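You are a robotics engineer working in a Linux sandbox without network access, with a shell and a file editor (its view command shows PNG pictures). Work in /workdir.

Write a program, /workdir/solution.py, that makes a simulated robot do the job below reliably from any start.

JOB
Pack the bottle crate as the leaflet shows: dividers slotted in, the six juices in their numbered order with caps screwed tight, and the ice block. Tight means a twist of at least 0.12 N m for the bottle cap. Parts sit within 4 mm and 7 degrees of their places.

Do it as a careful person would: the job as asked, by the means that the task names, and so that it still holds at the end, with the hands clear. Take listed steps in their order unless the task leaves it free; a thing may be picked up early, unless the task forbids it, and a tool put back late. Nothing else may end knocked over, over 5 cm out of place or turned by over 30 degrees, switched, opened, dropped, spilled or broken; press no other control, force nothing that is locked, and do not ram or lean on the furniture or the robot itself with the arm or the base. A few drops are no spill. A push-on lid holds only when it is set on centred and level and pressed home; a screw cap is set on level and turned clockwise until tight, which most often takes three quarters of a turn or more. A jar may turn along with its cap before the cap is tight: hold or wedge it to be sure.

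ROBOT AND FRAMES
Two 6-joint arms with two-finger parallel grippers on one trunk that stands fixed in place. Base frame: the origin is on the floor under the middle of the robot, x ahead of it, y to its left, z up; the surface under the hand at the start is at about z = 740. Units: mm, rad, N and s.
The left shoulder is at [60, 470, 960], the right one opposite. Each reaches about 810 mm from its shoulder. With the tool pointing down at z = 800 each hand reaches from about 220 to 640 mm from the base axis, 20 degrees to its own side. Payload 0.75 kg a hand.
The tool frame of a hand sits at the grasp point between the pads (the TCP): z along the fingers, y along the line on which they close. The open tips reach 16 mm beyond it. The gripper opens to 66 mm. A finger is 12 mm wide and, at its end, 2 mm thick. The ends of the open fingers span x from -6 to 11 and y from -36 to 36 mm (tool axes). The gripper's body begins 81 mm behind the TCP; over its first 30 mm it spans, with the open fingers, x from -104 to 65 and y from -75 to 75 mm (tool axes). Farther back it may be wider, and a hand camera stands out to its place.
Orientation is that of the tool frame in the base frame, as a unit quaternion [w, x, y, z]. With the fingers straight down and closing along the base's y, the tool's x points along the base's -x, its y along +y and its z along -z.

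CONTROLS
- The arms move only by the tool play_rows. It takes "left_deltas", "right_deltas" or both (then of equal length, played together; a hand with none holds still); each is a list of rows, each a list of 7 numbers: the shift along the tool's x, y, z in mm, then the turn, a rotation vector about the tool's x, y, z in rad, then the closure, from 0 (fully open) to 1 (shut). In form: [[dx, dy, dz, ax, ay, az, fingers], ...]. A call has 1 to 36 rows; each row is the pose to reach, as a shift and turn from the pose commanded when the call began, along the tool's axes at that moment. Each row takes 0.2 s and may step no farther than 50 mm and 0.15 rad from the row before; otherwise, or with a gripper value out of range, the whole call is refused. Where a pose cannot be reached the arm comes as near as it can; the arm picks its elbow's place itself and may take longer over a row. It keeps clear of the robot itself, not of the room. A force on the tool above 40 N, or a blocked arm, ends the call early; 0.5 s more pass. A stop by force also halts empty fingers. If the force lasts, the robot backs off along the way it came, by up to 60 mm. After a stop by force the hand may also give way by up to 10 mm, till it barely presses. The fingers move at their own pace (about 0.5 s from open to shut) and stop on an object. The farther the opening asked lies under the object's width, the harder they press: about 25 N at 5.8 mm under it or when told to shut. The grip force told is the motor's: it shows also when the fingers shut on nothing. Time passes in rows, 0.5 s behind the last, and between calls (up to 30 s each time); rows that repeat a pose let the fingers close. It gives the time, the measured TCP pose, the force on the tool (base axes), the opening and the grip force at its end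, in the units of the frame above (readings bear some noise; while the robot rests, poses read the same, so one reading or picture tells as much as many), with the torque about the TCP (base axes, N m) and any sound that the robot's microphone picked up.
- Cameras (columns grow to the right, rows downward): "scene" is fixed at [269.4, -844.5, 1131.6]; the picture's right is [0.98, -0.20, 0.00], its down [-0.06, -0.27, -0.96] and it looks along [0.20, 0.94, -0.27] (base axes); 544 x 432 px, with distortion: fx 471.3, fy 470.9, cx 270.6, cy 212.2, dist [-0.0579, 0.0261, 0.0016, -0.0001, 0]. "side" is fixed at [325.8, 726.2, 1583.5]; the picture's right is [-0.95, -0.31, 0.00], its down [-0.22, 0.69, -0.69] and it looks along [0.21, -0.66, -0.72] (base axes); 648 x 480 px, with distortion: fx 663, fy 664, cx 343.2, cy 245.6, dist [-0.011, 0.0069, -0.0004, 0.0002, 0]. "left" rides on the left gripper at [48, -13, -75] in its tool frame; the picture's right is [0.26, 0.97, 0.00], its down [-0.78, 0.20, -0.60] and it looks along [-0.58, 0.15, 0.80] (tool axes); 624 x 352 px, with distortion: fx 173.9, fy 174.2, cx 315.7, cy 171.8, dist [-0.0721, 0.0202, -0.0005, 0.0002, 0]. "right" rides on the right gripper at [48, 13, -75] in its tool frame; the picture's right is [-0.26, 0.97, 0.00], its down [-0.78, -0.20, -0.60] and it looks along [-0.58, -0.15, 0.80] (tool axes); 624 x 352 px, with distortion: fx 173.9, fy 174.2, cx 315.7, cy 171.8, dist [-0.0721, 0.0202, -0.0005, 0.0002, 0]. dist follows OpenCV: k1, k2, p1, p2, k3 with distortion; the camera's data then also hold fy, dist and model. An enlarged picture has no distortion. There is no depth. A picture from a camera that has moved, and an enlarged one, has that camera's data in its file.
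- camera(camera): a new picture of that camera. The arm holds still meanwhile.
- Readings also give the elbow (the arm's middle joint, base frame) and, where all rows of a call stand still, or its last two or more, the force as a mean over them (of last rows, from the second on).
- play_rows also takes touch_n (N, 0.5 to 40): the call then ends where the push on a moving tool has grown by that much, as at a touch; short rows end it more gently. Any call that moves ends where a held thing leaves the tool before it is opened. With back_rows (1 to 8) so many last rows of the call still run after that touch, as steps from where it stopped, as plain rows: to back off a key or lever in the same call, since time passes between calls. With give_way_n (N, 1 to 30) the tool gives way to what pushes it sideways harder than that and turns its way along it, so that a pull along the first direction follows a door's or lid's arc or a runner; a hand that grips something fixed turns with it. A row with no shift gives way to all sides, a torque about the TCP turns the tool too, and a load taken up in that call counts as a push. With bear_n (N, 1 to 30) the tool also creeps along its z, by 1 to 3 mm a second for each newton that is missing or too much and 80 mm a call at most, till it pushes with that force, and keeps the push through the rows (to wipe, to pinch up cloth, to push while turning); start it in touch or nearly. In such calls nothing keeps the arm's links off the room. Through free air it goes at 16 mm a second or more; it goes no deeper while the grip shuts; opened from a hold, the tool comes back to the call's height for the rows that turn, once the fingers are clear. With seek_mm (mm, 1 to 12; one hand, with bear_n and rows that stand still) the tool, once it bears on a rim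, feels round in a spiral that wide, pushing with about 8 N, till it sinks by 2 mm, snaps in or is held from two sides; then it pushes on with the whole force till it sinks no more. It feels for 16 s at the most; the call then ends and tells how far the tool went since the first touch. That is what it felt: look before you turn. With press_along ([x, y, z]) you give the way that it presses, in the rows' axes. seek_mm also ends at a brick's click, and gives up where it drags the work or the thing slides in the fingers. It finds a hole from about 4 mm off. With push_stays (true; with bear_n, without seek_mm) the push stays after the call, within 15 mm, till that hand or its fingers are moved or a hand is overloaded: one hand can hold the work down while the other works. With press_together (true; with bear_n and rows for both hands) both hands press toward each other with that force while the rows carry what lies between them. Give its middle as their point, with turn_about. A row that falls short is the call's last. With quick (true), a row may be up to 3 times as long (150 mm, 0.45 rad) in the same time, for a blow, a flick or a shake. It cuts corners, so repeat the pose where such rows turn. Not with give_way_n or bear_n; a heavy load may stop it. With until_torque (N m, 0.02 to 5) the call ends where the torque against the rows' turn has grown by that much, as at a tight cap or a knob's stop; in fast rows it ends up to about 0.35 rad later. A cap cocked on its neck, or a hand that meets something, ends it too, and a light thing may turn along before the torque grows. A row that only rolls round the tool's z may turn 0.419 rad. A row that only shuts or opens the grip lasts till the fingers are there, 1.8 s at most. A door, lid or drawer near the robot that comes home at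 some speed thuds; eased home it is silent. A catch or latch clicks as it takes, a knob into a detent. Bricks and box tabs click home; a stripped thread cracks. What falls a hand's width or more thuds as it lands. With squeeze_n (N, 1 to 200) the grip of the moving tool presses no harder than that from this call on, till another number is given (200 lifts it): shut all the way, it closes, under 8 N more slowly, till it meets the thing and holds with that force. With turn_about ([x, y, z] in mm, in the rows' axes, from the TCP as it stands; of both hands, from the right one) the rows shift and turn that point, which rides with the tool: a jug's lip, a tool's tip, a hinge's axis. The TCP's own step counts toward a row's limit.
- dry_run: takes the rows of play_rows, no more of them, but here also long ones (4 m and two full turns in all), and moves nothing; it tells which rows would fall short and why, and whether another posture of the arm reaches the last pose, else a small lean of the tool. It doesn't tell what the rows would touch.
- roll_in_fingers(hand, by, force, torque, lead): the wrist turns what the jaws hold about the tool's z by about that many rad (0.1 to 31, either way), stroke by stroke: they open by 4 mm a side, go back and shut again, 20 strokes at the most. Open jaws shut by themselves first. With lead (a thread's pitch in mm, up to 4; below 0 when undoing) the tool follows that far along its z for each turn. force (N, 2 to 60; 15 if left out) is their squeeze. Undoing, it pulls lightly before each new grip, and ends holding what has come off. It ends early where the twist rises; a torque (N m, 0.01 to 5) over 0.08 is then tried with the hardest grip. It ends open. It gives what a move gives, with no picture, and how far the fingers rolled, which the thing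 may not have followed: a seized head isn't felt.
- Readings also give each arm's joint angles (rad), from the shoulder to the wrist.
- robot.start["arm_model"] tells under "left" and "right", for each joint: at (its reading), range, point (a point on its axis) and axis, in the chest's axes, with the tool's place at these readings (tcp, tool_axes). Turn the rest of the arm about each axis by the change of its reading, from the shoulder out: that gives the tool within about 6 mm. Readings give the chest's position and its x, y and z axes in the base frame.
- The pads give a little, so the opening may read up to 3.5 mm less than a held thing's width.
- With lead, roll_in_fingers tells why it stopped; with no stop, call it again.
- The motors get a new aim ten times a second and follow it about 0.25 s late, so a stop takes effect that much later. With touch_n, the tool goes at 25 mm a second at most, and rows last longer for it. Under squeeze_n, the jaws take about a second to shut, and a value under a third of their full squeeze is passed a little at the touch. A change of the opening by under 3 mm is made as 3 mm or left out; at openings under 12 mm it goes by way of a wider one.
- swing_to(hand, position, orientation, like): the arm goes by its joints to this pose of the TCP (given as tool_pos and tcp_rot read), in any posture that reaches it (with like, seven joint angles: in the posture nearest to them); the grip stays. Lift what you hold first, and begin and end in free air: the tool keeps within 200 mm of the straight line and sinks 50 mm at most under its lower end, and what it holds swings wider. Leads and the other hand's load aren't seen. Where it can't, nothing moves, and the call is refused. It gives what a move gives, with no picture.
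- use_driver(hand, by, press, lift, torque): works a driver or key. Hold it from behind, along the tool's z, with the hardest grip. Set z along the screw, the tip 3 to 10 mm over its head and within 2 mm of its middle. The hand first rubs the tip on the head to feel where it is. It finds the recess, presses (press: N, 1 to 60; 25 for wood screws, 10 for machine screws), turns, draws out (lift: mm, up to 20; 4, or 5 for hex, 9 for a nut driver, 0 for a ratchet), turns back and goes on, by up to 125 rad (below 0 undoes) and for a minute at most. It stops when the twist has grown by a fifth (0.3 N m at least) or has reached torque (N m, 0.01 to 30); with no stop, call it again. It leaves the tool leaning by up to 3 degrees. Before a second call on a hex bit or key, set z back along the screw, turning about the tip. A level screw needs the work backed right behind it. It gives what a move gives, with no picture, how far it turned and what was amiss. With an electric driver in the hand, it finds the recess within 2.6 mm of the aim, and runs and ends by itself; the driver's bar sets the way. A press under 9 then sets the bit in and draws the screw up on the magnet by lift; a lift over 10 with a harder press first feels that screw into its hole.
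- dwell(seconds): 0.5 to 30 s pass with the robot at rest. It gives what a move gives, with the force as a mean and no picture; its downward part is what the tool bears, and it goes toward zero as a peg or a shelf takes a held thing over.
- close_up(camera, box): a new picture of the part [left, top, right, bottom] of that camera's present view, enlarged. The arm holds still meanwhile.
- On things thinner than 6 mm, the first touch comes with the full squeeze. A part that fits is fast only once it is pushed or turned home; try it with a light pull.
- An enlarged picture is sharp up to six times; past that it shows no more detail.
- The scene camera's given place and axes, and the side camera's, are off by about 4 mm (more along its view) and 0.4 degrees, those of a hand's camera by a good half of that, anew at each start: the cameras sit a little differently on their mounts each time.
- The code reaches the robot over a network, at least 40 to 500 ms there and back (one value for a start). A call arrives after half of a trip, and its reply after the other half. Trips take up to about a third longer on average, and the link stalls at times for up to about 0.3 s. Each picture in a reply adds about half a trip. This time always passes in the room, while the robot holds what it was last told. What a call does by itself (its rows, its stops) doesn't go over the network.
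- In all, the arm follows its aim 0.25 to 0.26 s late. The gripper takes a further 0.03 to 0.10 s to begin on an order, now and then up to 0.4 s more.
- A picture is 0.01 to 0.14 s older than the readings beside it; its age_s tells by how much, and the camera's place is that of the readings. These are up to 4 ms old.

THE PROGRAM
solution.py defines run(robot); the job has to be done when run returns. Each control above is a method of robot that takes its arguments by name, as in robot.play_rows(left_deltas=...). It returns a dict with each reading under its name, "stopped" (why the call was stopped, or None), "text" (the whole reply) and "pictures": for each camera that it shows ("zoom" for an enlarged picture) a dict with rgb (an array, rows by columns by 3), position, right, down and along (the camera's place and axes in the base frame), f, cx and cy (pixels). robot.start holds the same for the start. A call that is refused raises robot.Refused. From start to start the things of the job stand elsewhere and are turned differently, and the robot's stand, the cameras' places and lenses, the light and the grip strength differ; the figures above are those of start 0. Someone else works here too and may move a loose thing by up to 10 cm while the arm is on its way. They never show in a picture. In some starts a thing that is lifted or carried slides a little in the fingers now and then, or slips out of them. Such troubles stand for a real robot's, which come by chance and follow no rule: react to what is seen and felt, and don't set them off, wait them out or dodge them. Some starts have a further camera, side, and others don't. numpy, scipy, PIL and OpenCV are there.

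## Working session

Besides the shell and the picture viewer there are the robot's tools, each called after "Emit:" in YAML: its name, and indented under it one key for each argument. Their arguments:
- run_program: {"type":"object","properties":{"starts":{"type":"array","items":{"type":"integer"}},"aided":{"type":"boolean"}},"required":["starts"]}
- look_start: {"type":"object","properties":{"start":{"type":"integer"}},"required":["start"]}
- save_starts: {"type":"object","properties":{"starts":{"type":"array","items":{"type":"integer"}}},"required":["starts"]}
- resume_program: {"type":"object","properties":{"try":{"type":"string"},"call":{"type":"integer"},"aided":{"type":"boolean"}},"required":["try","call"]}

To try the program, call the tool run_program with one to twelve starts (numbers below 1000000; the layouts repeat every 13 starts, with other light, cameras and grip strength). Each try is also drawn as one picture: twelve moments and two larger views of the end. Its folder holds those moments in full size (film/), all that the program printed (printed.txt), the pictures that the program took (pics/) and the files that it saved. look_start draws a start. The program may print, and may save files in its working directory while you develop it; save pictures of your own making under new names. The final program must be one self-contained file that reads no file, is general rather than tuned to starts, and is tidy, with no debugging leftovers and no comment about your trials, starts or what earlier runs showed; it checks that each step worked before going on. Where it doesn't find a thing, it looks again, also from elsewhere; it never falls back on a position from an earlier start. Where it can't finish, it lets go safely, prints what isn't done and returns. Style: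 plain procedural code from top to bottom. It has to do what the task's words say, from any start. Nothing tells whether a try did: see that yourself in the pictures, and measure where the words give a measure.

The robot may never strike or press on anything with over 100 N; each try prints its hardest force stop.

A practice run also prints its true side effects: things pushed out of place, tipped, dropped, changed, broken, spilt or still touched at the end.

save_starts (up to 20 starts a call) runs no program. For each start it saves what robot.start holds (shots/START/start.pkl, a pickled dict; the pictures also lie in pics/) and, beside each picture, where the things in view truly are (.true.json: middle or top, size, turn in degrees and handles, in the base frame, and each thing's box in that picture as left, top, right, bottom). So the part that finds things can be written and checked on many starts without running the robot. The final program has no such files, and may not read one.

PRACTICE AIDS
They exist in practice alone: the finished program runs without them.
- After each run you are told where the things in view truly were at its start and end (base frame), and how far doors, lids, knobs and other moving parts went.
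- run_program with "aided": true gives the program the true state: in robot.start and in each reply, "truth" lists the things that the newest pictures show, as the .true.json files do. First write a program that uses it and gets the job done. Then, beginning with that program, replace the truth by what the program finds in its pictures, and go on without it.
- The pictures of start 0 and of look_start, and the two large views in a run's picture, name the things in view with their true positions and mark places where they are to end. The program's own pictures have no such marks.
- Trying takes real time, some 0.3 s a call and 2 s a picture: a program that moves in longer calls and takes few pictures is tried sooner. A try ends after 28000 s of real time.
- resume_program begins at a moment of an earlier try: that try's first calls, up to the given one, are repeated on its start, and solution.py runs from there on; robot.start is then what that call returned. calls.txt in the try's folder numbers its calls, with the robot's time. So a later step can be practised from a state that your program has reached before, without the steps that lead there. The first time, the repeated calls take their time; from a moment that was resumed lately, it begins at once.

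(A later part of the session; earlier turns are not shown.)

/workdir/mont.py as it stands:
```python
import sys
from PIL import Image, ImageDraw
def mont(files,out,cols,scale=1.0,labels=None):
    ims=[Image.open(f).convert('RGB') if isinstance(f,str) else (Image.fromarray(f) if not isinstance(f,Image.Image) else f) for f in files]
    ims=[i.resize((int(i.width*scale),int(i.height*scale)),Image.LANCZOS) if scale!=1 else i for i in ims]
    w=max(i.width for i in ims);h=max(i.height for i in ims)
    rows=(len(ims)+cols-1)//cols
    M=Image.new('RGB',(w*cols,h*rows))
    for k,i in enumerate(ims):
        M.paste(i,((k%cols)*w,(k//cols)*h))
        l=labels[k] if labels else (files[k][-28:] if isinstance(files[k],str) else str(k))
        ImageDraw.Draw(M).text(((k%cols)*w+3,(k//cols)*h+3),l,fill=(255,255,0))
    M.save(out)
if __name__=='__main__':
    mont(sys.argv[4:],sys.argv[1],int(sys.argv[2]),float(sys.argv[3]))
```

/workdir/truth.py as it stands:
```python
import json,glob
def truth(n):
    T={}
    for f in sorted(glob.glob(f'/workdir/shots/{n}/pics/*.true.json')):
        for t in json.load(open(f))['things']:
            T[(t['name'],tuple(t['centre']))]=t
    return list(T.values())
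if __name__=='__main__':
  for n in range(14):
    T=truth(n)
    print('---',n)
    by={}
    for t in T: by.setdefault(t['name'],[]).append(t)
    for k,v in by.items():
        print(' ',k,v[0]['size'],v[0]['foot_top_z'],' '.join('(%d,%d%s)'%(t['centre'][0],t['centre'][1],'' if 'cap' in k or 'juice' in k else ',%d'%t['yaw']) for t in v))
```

View /workdir/m.png

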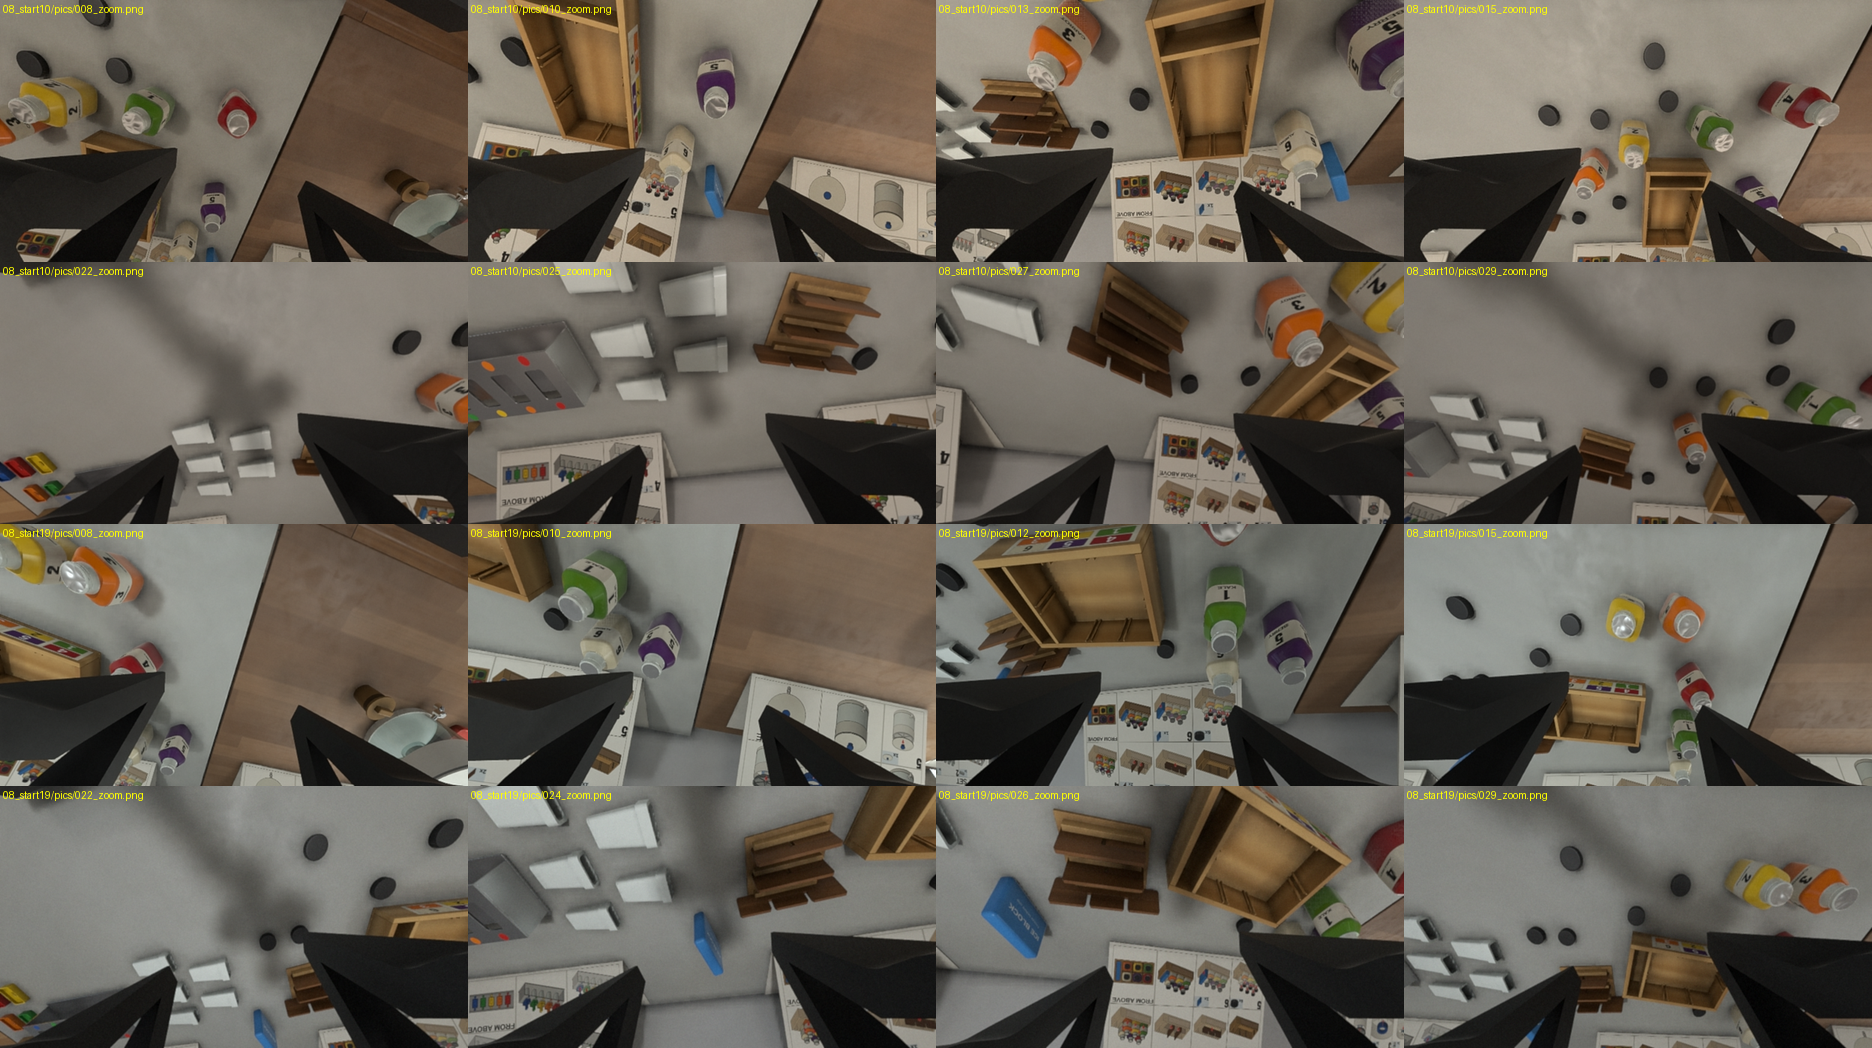

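```bash
mkdir -p /workdir/src && cd /workdir/src && cat > p1_base.py <<'E'
"""Pack the juice crate: dividers, bottles, caps and ice block, in the leaflet's order.

Lengths are in mm, angles in rad, poses are 4 x 4 matrices in the base frame.
"""
import math

import cv2
import numpy as np
from scipy.spatial.transform import Rotation

cv2.setNumThreads(1)


class Trouble(Exception):
    """A step did not work out."""


# ---------------------------------------------------------------- geometry

PI = math.pi
DEG = PI / 180


def rot_y(a):
    c, s = math.cos(a), math.sin(a)
    return np.array([[c, 0, s], [0, 1, 0], [-s, 0, c]])


def rot_z(a):
    c, s = math.cos(a), math.sin(a)
    return np.array([[c, -s, 0], [s, c, 0], [0, 0, 1]])


def rot(vector):
    return cv2.Rodrigues(np.asarray(vector, float))[0]


def rotvec(R):
    v = np.array([R[2, 1] - R[1, 2], R[0, 2] - R[2, 0], R[1, 0] - R[0, 1]]) / 2
    s, c = math.sqrt(v @ v), (R[0, 0] + R[1, 1] + R[2, 2] - 1) / 2
    if c < -0.9:
        return Rotation.from_matrix(R[:3, :3]).as_rotvec()
    return v if s < 1e-9 else v * (math.atan2(s, c) / s)


def pose(R=None, p=(0, 0, 0)):
    T = np.eye(4)
    T[:3, 3] = p
    if R is not None:
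        T[:3, :3] = R
    return T


def shift(x, y, z):
    return pose(None, (x, y, z))


def upright(x, y, z, yaw=0.0):
    return pose(rot_z(yaw), (x, y, z))


def inv(T):
    return pose(T[:3, :3].T, -T[:3, :3].T @ T[:3, 3])


def apply(T, P):
    return np.asarray(P, float) @ T[:3, :3].T + T[:3, 3]


def nudge(T, step, pivot):
    """T turned by step[3:] about the pivot and shifted by step[:3]."""
    R = rot(step[3:])
    return pose(R, pivot + step[:3] - R @ pivot) @ T


def between(A, B, f):
    return pose(A[:3, :3] @ rot(f * rotvec(A[:3, :3].T @ B[:3, :3])), A[:3, 3] + f * (B[:3, 3] - A[:3, 3]))


def norm(v):
    return float(np.linalg.norm(v))


def wrap(a, period=2 * PI):
    return (a + period / 2) % period - period / 2


def yaw_of(T):
    return math.atan2(T[1, 0] - T[0, 1], T[0, 0] + T[1, 1])


def tilt_of(T):
    return math.acos(min(1.0, T[2, 2]))


def angle_between(A, B):
    return norm(rotvec(A[:3, :3].T @ B[:3, :3]))


def tool_at(p, heading=0.0, lean=0.0):
    """A tool that points down and leans its fingers toward the heading, its camera behind them."""
    return pose(rot_z(heading) @ rot_y(PI - lean), p)


# ---------------------------------------------------------------- the arms' kinematics

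SIDE = {"left": 1.0, "right": -1.0}
OTHER = {"left": "right", "right": "left"}
SHOULDER = {hand: np.array([60.0, 470.0 * s, 960.0]) for hand, s in SIDE.items()}
UPPER, BEND, FORE, WRIST = 305.85, 0.19595, 300.0, 199.7
Q_LOW = np.array([-2.9, -1.7, 0.1, -2.9, -1.7, -2.9])
Q_HIGH = np.array([2.9, 1.19, 3.0, 2.9, 2.12, 2.9])
REACH = 599.0
OPENING = 66.0
TIP = 16.0


def chain(hand, q):
    """Tool pose, elbow and wrist at the six joint angles."""
    s = -SIDE[hand]
    waist = rot_z(s * q[0])
    elbow = SHOULDER[hand] + waist @ rot_y(q[1] + BEND)[:, 2] * UPPER
    fore = waist @ rot_y(q[1] + q[2])
    wrist = elbow + fore[:, 2] * FORE
    R = fore @ rot_z(s * q[3]) @ rot_y(q[4]) @ rot_z(s * q[5])
    return pose(R, wrist + R[:, 2] * WRIST), elbow, wrist


def forward(hand, q):
    return chain(hand, q)[0]


def inverse(hand, T, reach=REACH):
    """Joint angles for a tool pose, with the wrist bent downward; None if there are none."""
    s = -SIDE[hand]
    d = T[:3, 3] - T[:3, 2] * WRIST - SHOULDER[hand]
    out = math.hypot(d[0], d[1])
    span = math.hypot(out, d[2])
    if span > reach or out < 130:
        return None
    heading = math.atan2(d[1], d[0])
    bend = math.acos(min(1.0, (span ** 2 - UPPER ** 2 - FORE ** 2) / (2 * UPPER * FORE)))
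    upper = math.atan2(out, d[2]) - math.atan2(FORE * math.sin(bend), UPPER + FORE * math.cos(bend))
    M = (rot_z(heading) @ rot_y(upper + bend)).T @ T[:3, :3]
    q = np.array([s * heading, upper - BEND, bend + BEND, s * math.atan2(M[1, 2], M[0, 2]),
                  math.acos(max(-1.0, min(1.0, M[2, 2]))), s * math.atan2(M[2, 1], -M[2, 0])])
    return q if reach > REACH or ((q > Q_LOW).all() and (q < Q_HIGH).all()) else None


E
cat > p2_shapes.py <<'E'
# ---------------------------------------------------------------- the things' shapes
# Each thing's frame lies in the middle of its foot, z up. The crate has its ice
# compartment toward +x and its label toward -y.

TABLE = 740.0
FLOOR = 6.0
CELLS = {n + 1: (-72.0 + 56 * (n % 3), -28.0 + 56 * (n // 3)) for n in range(6)}
SEATS = {"long": [upright(-16, 0, FLOOR)],
         "short": [upright(-44, 0, FLOOR, PI / 2), upright(12, 0, FLOOR, PI / 2)],
         "ice": [upright(85, 0, FLOOR, PI / 2)]}
RACK_SLOTS = {"short a": -36.0, "short b": 0.0, "long": 36.0}
HALF_LENGTH = {"long": 81.5, "short": 53.5, "ice": 50.0}
HEIGHT = {"crate": 66.0, "long": 58.0, "short": 58.0, "bottle": 128.0, "cap": 16.0, "ice": 88.0, "rack": 22.0}
CAP_RADIUS = 16.5
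NECK_RADIUS = 13.6


def block(x0, x1, y0, y1, z0, z1):
    return [[x0, y0, z0], [x1, y1, z1]]


def centred(hx, hy, z0, z1):
    return block(-hx, hx, -hy, hy, z0, z1)


RAILS = [block(-50, 50, y + s * 5.5 - 3, y + s * 5.5 + 3, 6, 22) for y in RACK_SLOTS.values() for s in (-1, 1)]
SOLIDS = {kind: np.array(blocks, float) for kind, blocks in {
    "crate": [block(-106, 106, -62, -54, 0, 66), block(-106, 106, 54, 62, 0, 66), block(-106, -98, -62, 62, 0, 66),
              block(98, 106, -62, 62, 0, 66), block(66, 72, -62, 62, 0, 66), centred(106, 62, 0, FLOOR)],
    "rack": [centred(60, 54, 0, 6)] + RAILS,
    "long": [centred(81.5, 2, 0, 58)],
    "short": [centred(53.5, 2, 0, 58)],
    "ice": [centred(49, 10, 0, 87)],
    "bottle": [centred(23.5, 16, 0, 96), centred(16, 23.5, 0, 96), centred(20.5, 20.5, 0, 96), centred(14, 14, 96, 106),
               centred(12.4, 5, 96, 128), centred(5, 12.4, 96, 128), centred(9.5, 9.5, 96, 128)],
    "cap": [centred(15, 6.3, 0, 16), centred(6.3, 15, 0, 16), centred(11.5, 11.5, 0, 16)],
}.items()}

# Slices of a finger: from z, to z, half width, inner face, outer face (beyond the half opening).
FINGER = [(8, 16, 7.5, 0, 5.5), (0, 8, 10, 0.8, 9), (-12, 0, 14, 1.6, 15), (-28, -12, 19.5, 2.8, 21),
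          (-60, -28, 28, 4.4, 28), (-78, -60, 22, 7, 28)]
FINGER_X = 2.5


def finger_blocks(width):
    return np.array([block(FINGER_X - hx, FINGER_X + hx, *sorted((s * (width / 2 + a), s * (width / 2 + b))), z0, z1)
                     for z0, z1, hx, a, b in FINGER for s in (-1, 1)])


def segment(a, b, step=3.0):
    """Points along a straight edge, each followed by the edge's direction."""
    a, b = np.array(a, float), np.array(b, float)
    n = max(1, int(norm(b - a) / step))
    return np.c_[a + (np.arange(n)[:, None] + 0.5) / n * (b - a), np.tile((b - a) / norm(b - a), (n, 1))]


def outline(half, radius, z, step=2.5):
    """Points round a level square with rounded corners (a circle if half == radius)."""
    core, parts = half - radius, []
    n = max(2, int(radius * PI / 2 / step))
    for k in range(4):
        a = (np.arange(n) + 0.5) / n * PI / 2
        arc = np.c_[core + radius * np.cos(a), core + radius * np.sin(a), np.full(n, z), -np.sin(a), np.cos(a), np.zeros(n)]
        part = np.vstack([arc, segment((half, -core, z), (half, core, z), step)]) if core else arc
        parts.append((part.reshape(-1, 3) @ rot_z(k * PI / 2).T).reshape(-1, 6))
    return np.vstack(parts)


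def facing(edge, eye, rise=0.0):
    """The part of an outline whose wall, sloping inward by rise, is turned to the eye."""
    normal = np.c_[edge[:, 4], -edge[:, 3], np.full(len(edge), rise)]
    sight = eye - edge[:, :3]
    return edge[(normal * sight).sum(1) > 0.06 * np.linalg.norm(sight, axis=1)]


def rounded_silhouette(a, b, radius, eye, outward=(), step=2.5):
    """Where the eye's rays graze a cylinder from a to b, on the side given by the outward directions."""
    a, b = np.array(a, float), np.array(b, float)
    axis = (b - a) / norm(b - a)
    to_eye = eye - a - axis * ((eye - a) @ axis)
    if norm(to_eye) < 1.05 * radius:
        return []
    u, c = to_eye / norm(to_eye), radius / norm(to_eye)
    normals = [c * u + s * math.sqrt(1 - c * c) * np.cross(axis, u) for s in (-1, 1)]
    return [segment(a + radius * n, b + radius * n, step) for n in normals if all(n @ o >= 0 for o in outward)]


def box_edges(lo, hi, step=3.0, margin=2.0):
    parts = []
    for i in range(3):
        if hi[i] - lo[i] > 3 * margin:
            for u in (lo, hi):
                for v in (lo, hi):
                    a = np.zeros(3)
                    a[(i + 1) % 3], a[(i + 2) % 3] = u[(i + 1) % 3], v[(i + 2) % 3]
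                    parts.append(segment(a + np.eye(3)[i] * (lo[i] + margin), a + np.eye(3)[i] * (hi[i] - margin), step))
    return parts


def plate_edges(kind):
    h, parts = HALF_LENGTH[kind], []
    slots, z0, z1 = ((-28, 28), 30, 54) if kind == "long" else ((0,), 4, 28)
    stops = [-h] + list(slots) + [h]
    broken = [(a + 5, b - 5) for a, b in zip(stops, stops[1:])]
    for y in (-2, 2):
        parts += [segment((a, y, 58), (b, y, 58)) for a, b in (broken if kind == "long" else [(4 - h, h - 4)])]
        parts += [segment((a, y, 0), (b, y, 0)) for a, b in (broken if kind == "short" else [(4 - h, h - 4)])]
        parts += [segment((x, y, 4), (x, y, 54), 2.0) for x in (-h, h)]
    return parts


def crate_edges():
    parts = box_edges((-106, -62, 0), (106, 62, 66))
    parts += [segment((-96, y, 66), (96, y, 66)) for y in (-54, 54)]
    return parts + [segment((x, -52, 66), (x, 52, 66)) for x in (-98, 66, 72, 98)]


def rack_edges():
    parts = box_edges((-60, -54, 0), (60, 54, 6))
    return parts + [segment((lo[0] + 2, y, 22), (hi[0] - 2, y, 22), 5.0) for lo, hi in RAILS for y in (lo[1], hi[1])]


SHARP_EDGES = {"crate": np.vstack(crate_edges()), "rack": np.vstack(rack_edges()),
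               "long": np.vstack(plate_edges("long")), "short": np.vstack(plate_edges("short"))}
BODY_CORNER = 10.0
BOTTLE_RINGS = [(outline(23.0, 9.0, 0.5), -1.0), (outline(24.2, BODY_CORNER, 48.0), 0.0), (outline(24.2, BODY_CORNER, 85.0), 0.0),
                (outline(24.0, BODY_CORNER, 96.0), 1.0)]
NECK_TOP = outline(13.0, 13.0, 127.7, 1.5)
CAP_TOP, CAP_FOOT = outline(16.2, 16.2, 15.7, 1.5), outline(16.4, 16.4, 0.2, 1.5)
ICE_ROUND = 5.0


def edges_of(kind, eye):
    """Edge points of a thing as seen from the eye, both in the thing's frame."""
    if kind in SHARP_EDGES:
        return SHARP_EDGES[kind]
    if kind == "cap":
        return np.vstack([CAP_TOP, facing(CAP_FOOT, eye)] + rounded_silhouette((0, 0, 1), (0, 0, 15), CAP_RADIUS, eye, (), 1.5))
    if kind == "bottle":
        parts = [NECK_TOP] + [facing(ring, eye, rise) for ring, rise in BOTTLE_RINGS]
        parts += rounded_silhouette((0, 0, 111), (0, 0, 126), NECK_RADIUS, eye)
        c = 24 - BODY_CORNER
        for x in (-1, 1):
            for y in (-1, 1):
                parts += rounded_silhouette((c * x, c * y, 5), (c * x, c * y, 94), BODY_CORNER, eye, ((x, 0, 0), (0, y, 0)))
        return np.vstack(parts)
    half, middle, axes, parts = np.array([50, 11, 44]) - ICE_ROUND, np.array([0, 0, 44]), np.eye(3), []
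    for i in range(3):
        for s in (-1, 1):
            for t in (-1, 1):
                u, v = s * axes[(i + 1) % 3], t * axes[(i + 2) % 3]
                a = middle + (u + v) * half
                parts += rounded_silhouette(a - axes[i] * half, a + axes[i] * half, ICE_ROUND, eye, (u, v), 2.0)
    return np.vstack(parts)


E
cat > p3_fit.py <<'E'
# ---------------------------------------------------------------- fitting shapes to pictures
# A view is a picture with its camera's pose "T"; a thing has a "kind" and a pose "T".
# Both carry "slack": how far (mm, rad) the fit may shift and turn them.

STANDING = (8, 8, 0.3, 0.002, 0.002, 0.15)
LOOSE = (8, 8, 8, 0.15, 0.15, 0.15)
FIXED = (0.01,) * 3 + (1e-4,) * 3
CALIBRATED = (1.2, 1.2, 1.2, 0.004, 0.004, 0.004)
UNCALIBRATED = (12, 12, 12, 0.07, 0.07, 0.07)


def pixels(view, P):
    Y = apply(inv(view["T"]), P)
    return Y[..., :2] / np.maximum(Y[..., 2:], 1.0) * view["f"] + view["c"], Y


def in_frame(view, u, Y, margin=3):
    h, w = view["rgb"].shape[:2]
    return (Y[..., 2] > 20) & (u[..., 0] > margin) & (u[..., 0] < w - 1 - margin) & (u[..., 1] > margin) & (u[..., 1] < h - 1 - margin)


def lookup(image, u):
    u = np.asarray(u, np.float32)
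    return cv2.remap(image, u[..., 0], u[..., 1], cv2.INTER_LINEAR, borderValue=0)


def gradients(view):
    if "gradients" not in view:
        soft = np.log(cv2.GaussianBlur(view["rgb"].astype(np.float32), (0, 0), 0.8) + 25)
        view["gradients"] = cv2.Sobel(soft, cv2.CV_32F, 1, 0) / 8, cv2.Sobel(soft, cv2.CV_32F, 0, 1) / 8
    return view["gradients"]


def hidden(P, eye, T, blocks, shrink=0.3):
    """Which points have one of the blocks between them and the eye."""
    back = inv(T)
    P = apply(back, P)[:, None]
    d = apply(back, eye) - P
    d[np.abs(d) < 1e-9] = 1e-9
    a, b = (blocks[:, 0] + shrink - P) / d, (blocks[:, 1] - shrink - P) / d
    enter, leave = np.minimum(a, b).max(2), np.maximum(a, b).min(2)
    return ((leave > np.maximum(enter, 0)) & (enter < 1)).any(1)


def unhidden(view, P, others):
    """Which points lie in the picture, behind neither the hands nor the other things."""
    eye = view["T"][:3, 3]
    seen = in_frame(view, *pixels(view, P))
    for T, blocks in view["hands"]:
        seen[seen] = ~hidden(P[seen], eye, view["T"] @ T, blocks, -1.0)
    if seen.any():
        middle = P.mean(0)
        ray, size = middle - eye, np.linalg.norm(P - middle, axis=1).max()
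        for other in others:
            d = apply(other["T"], (0, 0, HEIGHT[other["kind"]] / 2)) - eye
            if norm(d - ray * np.clip(d @ ray / (ray @ ray), 0, 1)) < size + np.abs(SOLIDS[other["kind"]]).max() * 1.2:
                seen[seen] = ~hidden(P[seen], eye, other["T"], SOLIDS[other["kind"]])
    return seen


def seen_edges(view, thing, others):
    edges = thing["edges"] if "edges" in thing else edges_of(thing["kind"], apply(inv(thing["T"]), view["T"][:3, 3]))
    return edges[unhidden(view, apply(thing["T"], edges[:, :3]), others)]


def project_edges(view, T, edges):
    P = apply(T, edges[:, :3])
    u, Y = pixels(view, P)
    t = pixels(view, P + 0.5 * edges[:, 3:] @ T[:3, :3].T)[0] - u
    t /= np.linalg.norm(t, axis=1, keepdims=True) + 1e-9
    return P, Y, u, np.c_[-t[:, 1], t[:, 0]]


def match_edges(view, u, n, reach):
    """Distance along each normal to the likeliest edge of that direction, and that edge's strength."""
    s = np.arange(-reach, reach + 0.01, 0.5 if reach < 7 else 1.0)
    gx, gy = (lookup(g, u[:, None] + s[None, :, None] * n[:, None]) for g in gradients(view))
    nx, ny = n[:, None, :1].astype(np.float32), n[:, None, 1:].astype(np.float32)
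    across, along = np.linalg.norm(gx * nx + gy * ny, axis=2), np.linalg.norm(gy * nx - gx * ny, axis=2)
    strength = np.maximum(across - along, 0)
    strength[:, 1:-1] *= (across[:, 1:-1] >= across[:, :-2]) & (across[:, 1:-1] > across[:, 2:])
    strength[:, [0, -1]] = 0
    merit = np.minimum(strength, 0.05 + 0.1 * strength) * np.exp(-0.5 * (s / (0.7 * reach)) ** 2)
    i, j = np.arange(len(u)), np.clip(merit.argmax(1), 1, len(s) - 2)
    curve = np.minimum(across[i, j - 1] - 2 * across[i, j] + across[i, j + 1], -1e-9)
    return s[j] + (s[1] - s[0]) * np.clip(0.5 * (across[i, j - 1] - across[i, j + 1]) / curve, -1, 1), strength[i, j]


def fit(views, things, others=(), reaches=(10, 8, 6, 4, 3, 2.5, 2.5)):
    """Move views and things, within their slack, till the things' edges lie on the pictures' edges.

    Each thing gets a "score" (the share of its visible edges that was found), a "count" of
    visible edge points and a "spread" (the uncertainty of its pose).
    """
    items = list(views) + list(things)
    others = [t for t in things if t["kind"] in SOLIDS] + [o for o in others if all(o.get("name") != t.get("name") for t in things)]
    pivots = [apply(v["T"], (0, 0, 90)) for v in views] + [apply(t["T"], (0, 0, HEIGHT.get(t["kind"], 0) / 2)) for t in things]
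    prior = 1 / np.concatenate([item["slack"] for item in items]) ** 2
    moved, edges = np.zeros(len(prior)), {}
    for turn, reach in enumerate(reaches):
        rows, errors, weights, owners = [], [], [], []
        for i, view in enumerate(views):
            for k, thing in enumerate(things, len(views)):
                if turn % 3 == 0:
                    edges[i, k] = seen_edges(view, thing, others)
                if len(edges[i, k]) < 3:
                    continue
                P, Y, u, n = project_edges(view, thing["T"], edges[i, k])
                error, strength = match_edges(view, u, n, reach)
                G = (np.c_[n, -(n * Y[:, :2]).sum(1) / Y[:, 2]] * view["f"] / Y[:, 2:]) @ view["T"][:3, :3].T
                J = np.zeros((len(P), len(prior)))
                J[:, 6 * i:6 * i + 6] = -np.c_[G, np.cross(P - pivots[i], G)]
                J[:, 6 * k:6 * k + 6] = np.c_[G, np.cross(P - pivots[k], G)]
                rows.append(J)
                errors.append(error)
                weights.append(np.clip((strength - 0.005) / 0.012, 0, 1))
                owners.append(np.full(len(P), k))
        if not rows:
            for thing in things:
                thing.update(score=0.0, count=0, spread=np.array(thing["slack"], float))
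            return
        J, error, weight, owner = np.vstack(rows), np.concatenate(errors), np.concatenate(weights), np.concatenate(owners)
        step = np.zeros(len(prior))
        for scale in (0.6, 0.45, 0.35, 0.3):
            w = 0.5 * weight / (1 + ((error - J @ step) / (scale * reach + 0.3)) ** 2) ** 2
            H = (J.T * w) @ J + np.diag(prior)
            step = np.linalg.solve(H, (J.T * w) @ error - prior * moved)
        moved += step
        for k, item in enumerate(items):
            item["T"] = nudge(item["T"], step[6 * k:6 * k + 6], pivots[k])
            pivots[k] = pivots[k] + step[6 * k:6 * k + 3]
    found = weight * (np.abs(error - J @ step) < 1.3)
    spread = np.sqrt(np.diag(np.linalg.inv(H)))
    for k, thing in enumerate(things, len(views)):
        count = int((owner == k).sum())
        thing.update(score=float(found[owner == k].sum() / max(count, 20)), count=count, spread=spread[6 * k:6 * k + 6])


def edge_maps(view, blur):
    """Edge strength for eight directions, smeared so that a near miss counts."""
    if ("maps", blur) not in view:
        gx, gy = gradients(view)
        xx, xy, yy = (cv2.transform(p, np.ones((1, 3))) for p in (gx * gx, gx * gy, gy * gy))
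        maps = []
        for a in np.arange(8) * PI / 8:
            across = np.maximum(xx * math.cos(a) ** 2 + xy * math.sin(2 * a) + yy * math.sin(a) ** 2, 0)
            strength = np.clip(np.sqrt(across) - 1.5 * np.sqrt(np.maximum(xx + yy - across, 0)) - 0.003, 0, 0.03) / 0.03
            strength = cv2.dilate(strength, np.ones((2 * blur - 1, 2 * blur - 1), np.uint8))
            maps.append(cv2.GaussianBlur(strength, (0, 0), blur))
        maps = np.array(maps)
        view["maps", blur] = np.pad((maps - 0.6 * maps.mean(0)).astype(np.float16), ((0, 0), (1, 1), (1, 1)))
    return view["maps", blur]


def sweep(views, thing, radius, yaws=(0.0,), others=(), step=2.0, blur=2, keep=3, parts=None):
    """The likeliest poses of a thing, slid over the table within the radius and turned by the yaws."""
    line = np.arange(-(radius // step), radius // step + 1) * step
    grid = np.array([(x, y, 0) for x in line for y in line if x * x + y * y <= radius ** 2 + 1])
    others = [o for o in others if o.get("name") != thing.get("name")]
    found = []
    for yaw in yaws:
        T = nudge(thing["T"], np.array([0, 0, 0, 0, 0, yaw]), thing["T"][:3, 3])
        group = [dict(kind=kind, T=T @ offset) for kind, offset in parts or [(thing["kind"], np.eye(4))]]
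        total, count = np.zeros(len(grid)), 0
        for view in views:
            for member in group:
                edges = seen_edges(view, member, group + others)
                edges = edges[::1 + len(edges) * len(group) // 130]
                if len(edges):
                    P, _, _, n = project_edges(view, member["T"], edges)
                    maps = edge_maps(view, blur)
                    u = np.clip(np.rint(pixels(view, grid[:, None] + P)[0]) + 1, 0, np.array(maps.shape[:0:-1]) - 1).astype(int)
                    direction = np.rint(np.arctan2(n[:, 1], n[:, 0]) / (PI / 8)).astype(int) % 8
                    total += maps[direction, u[..., 1], u[..., 0]].sum(1, dtype=np.float32)
                    count += len(edges)
        total /= count + 20
        for _ in range(keep):
            best = total.argmax()
            found.append((total[best], shift(*grid[best]) @ T))
            total[np.linalg.norm(grid - grid[best], axis=1) < 2.5 * step] = -1
    return [T for _, T in sorted(found, key=lambda item: -item[0])[:keep]]


E
cd ../dev; cat > lib.py <<'E'
import glob,pickle,sys,json,time
sys.path.append('/workdir')
from mont import mont
for f in sorted(glob.glob('/workdir/src/p*.py')): exec(compile(open(f).read(),f,'exec'))
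np.set_printoptions(precision=2,suppress=True,linewidth=170)
def oldview(l):
    p=l['pic'];U,_,V=np.linalg.svd(np.array([p['right'],p['down'],p['along']],float).T);T=pose(U@V,p['position'])
    v=dict(rgb=p['rgb'],f=p['f'],c=np.array([p['cx'],p['cy']]),T=T,told=T,hand=l['cam'],hands=[],slack=FIXED)
    if l['cam'] in SIDE:
        h=l['cam'];M=MOUNT0[h];v['q']=inverse(h,T@inv(M),700);v['width']=l['r'][h+'_width'];v['hands']=[(inv(M),finger_blocks(v['width']))]
    return v
MOUNT0={'left':pose(rot([-0.5436,-0.4197,1.2653]),[47.46,-12.39,-74.52]),'right':pose(rot([-0.4477,-0.5841,1.7595]),[47.29,12.31,-75.47])}
def draw(view,things,others=(),s=1,gamma=1):
    img=view['rgb'] if gamma==1 else (255*(view['rgb']/255.)**gamma).astype(np.uint8)
    img=cv2.resize(img,None,fx=s,fy=s,interpolation=cv2.INTER_CUBIC) if s!=1 else img.copy()
    oo=[t for t in things if t['kind'] in SOLIDS]+[o for o in others if all(o.get('name')!=t.get('name') for t in things)]
    for t in things:
        e=seen_edges(view,t,oo)
        if len(e):
            u=project_edges(view,t['T'],e)[2]
            for x,y in ((u+.5)*s-.5).round().astype(int): img[y,x]=(0,255,0) if t['kind']!='bottle' else (0,255,255)
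    return img
from truth import truth
KIND={'bottle crate':'crate','long divider':'long','short divider':'short','ice block':'ice','juice bottle':'bottle','bottle cap':'cap'}
def true_things(n):
    return [dict(name='t%d'%i,kind=KIND[t['name']],T=upright(t['centre'][0],t['centre'][1],t['foot_top_z'][0],t['yaw']*DEG),slack=STANDING) for i,t in enumerate(truth(n%13))]
E
cat > f1.py <<'E'
from lib import *
ims=[]
for n in (14,10):
    L=pickle.load(open(f'../runs/008_start{n}/log.pkl','rb'))
    for l in L:
        if l['tag']=='fing' and (n==14 or l['r'][l['cam']+'_width']>60):
            v=oldview(l);img=(255*(v['rgb']/255.)**0.5).astype(np.uint8);h=l['cam'];Tt=v['T']@inv(MOUNT0[h]);w=v['width']
            for s in(-1,1):
                for x0,x1 in((5.5,17),(-5.5,-17)):
                    for a,b in((0,3.6),(2,18)):
                        u=pixels(v,apply(Tt,[[2.5+x0,s*(w/2+a),16],[2.5+x1,s*(w/2+b),-20]]))[0].round().astype(int)
                        cv2.line(img,tuple(u[0]),tuple(u[1]),(0,255,0) if a else (255,0,0),1)
            ims.append(img)
mont(ims,'../m.png',3)
E
python3 f1.py
```

```text
(no output)
```

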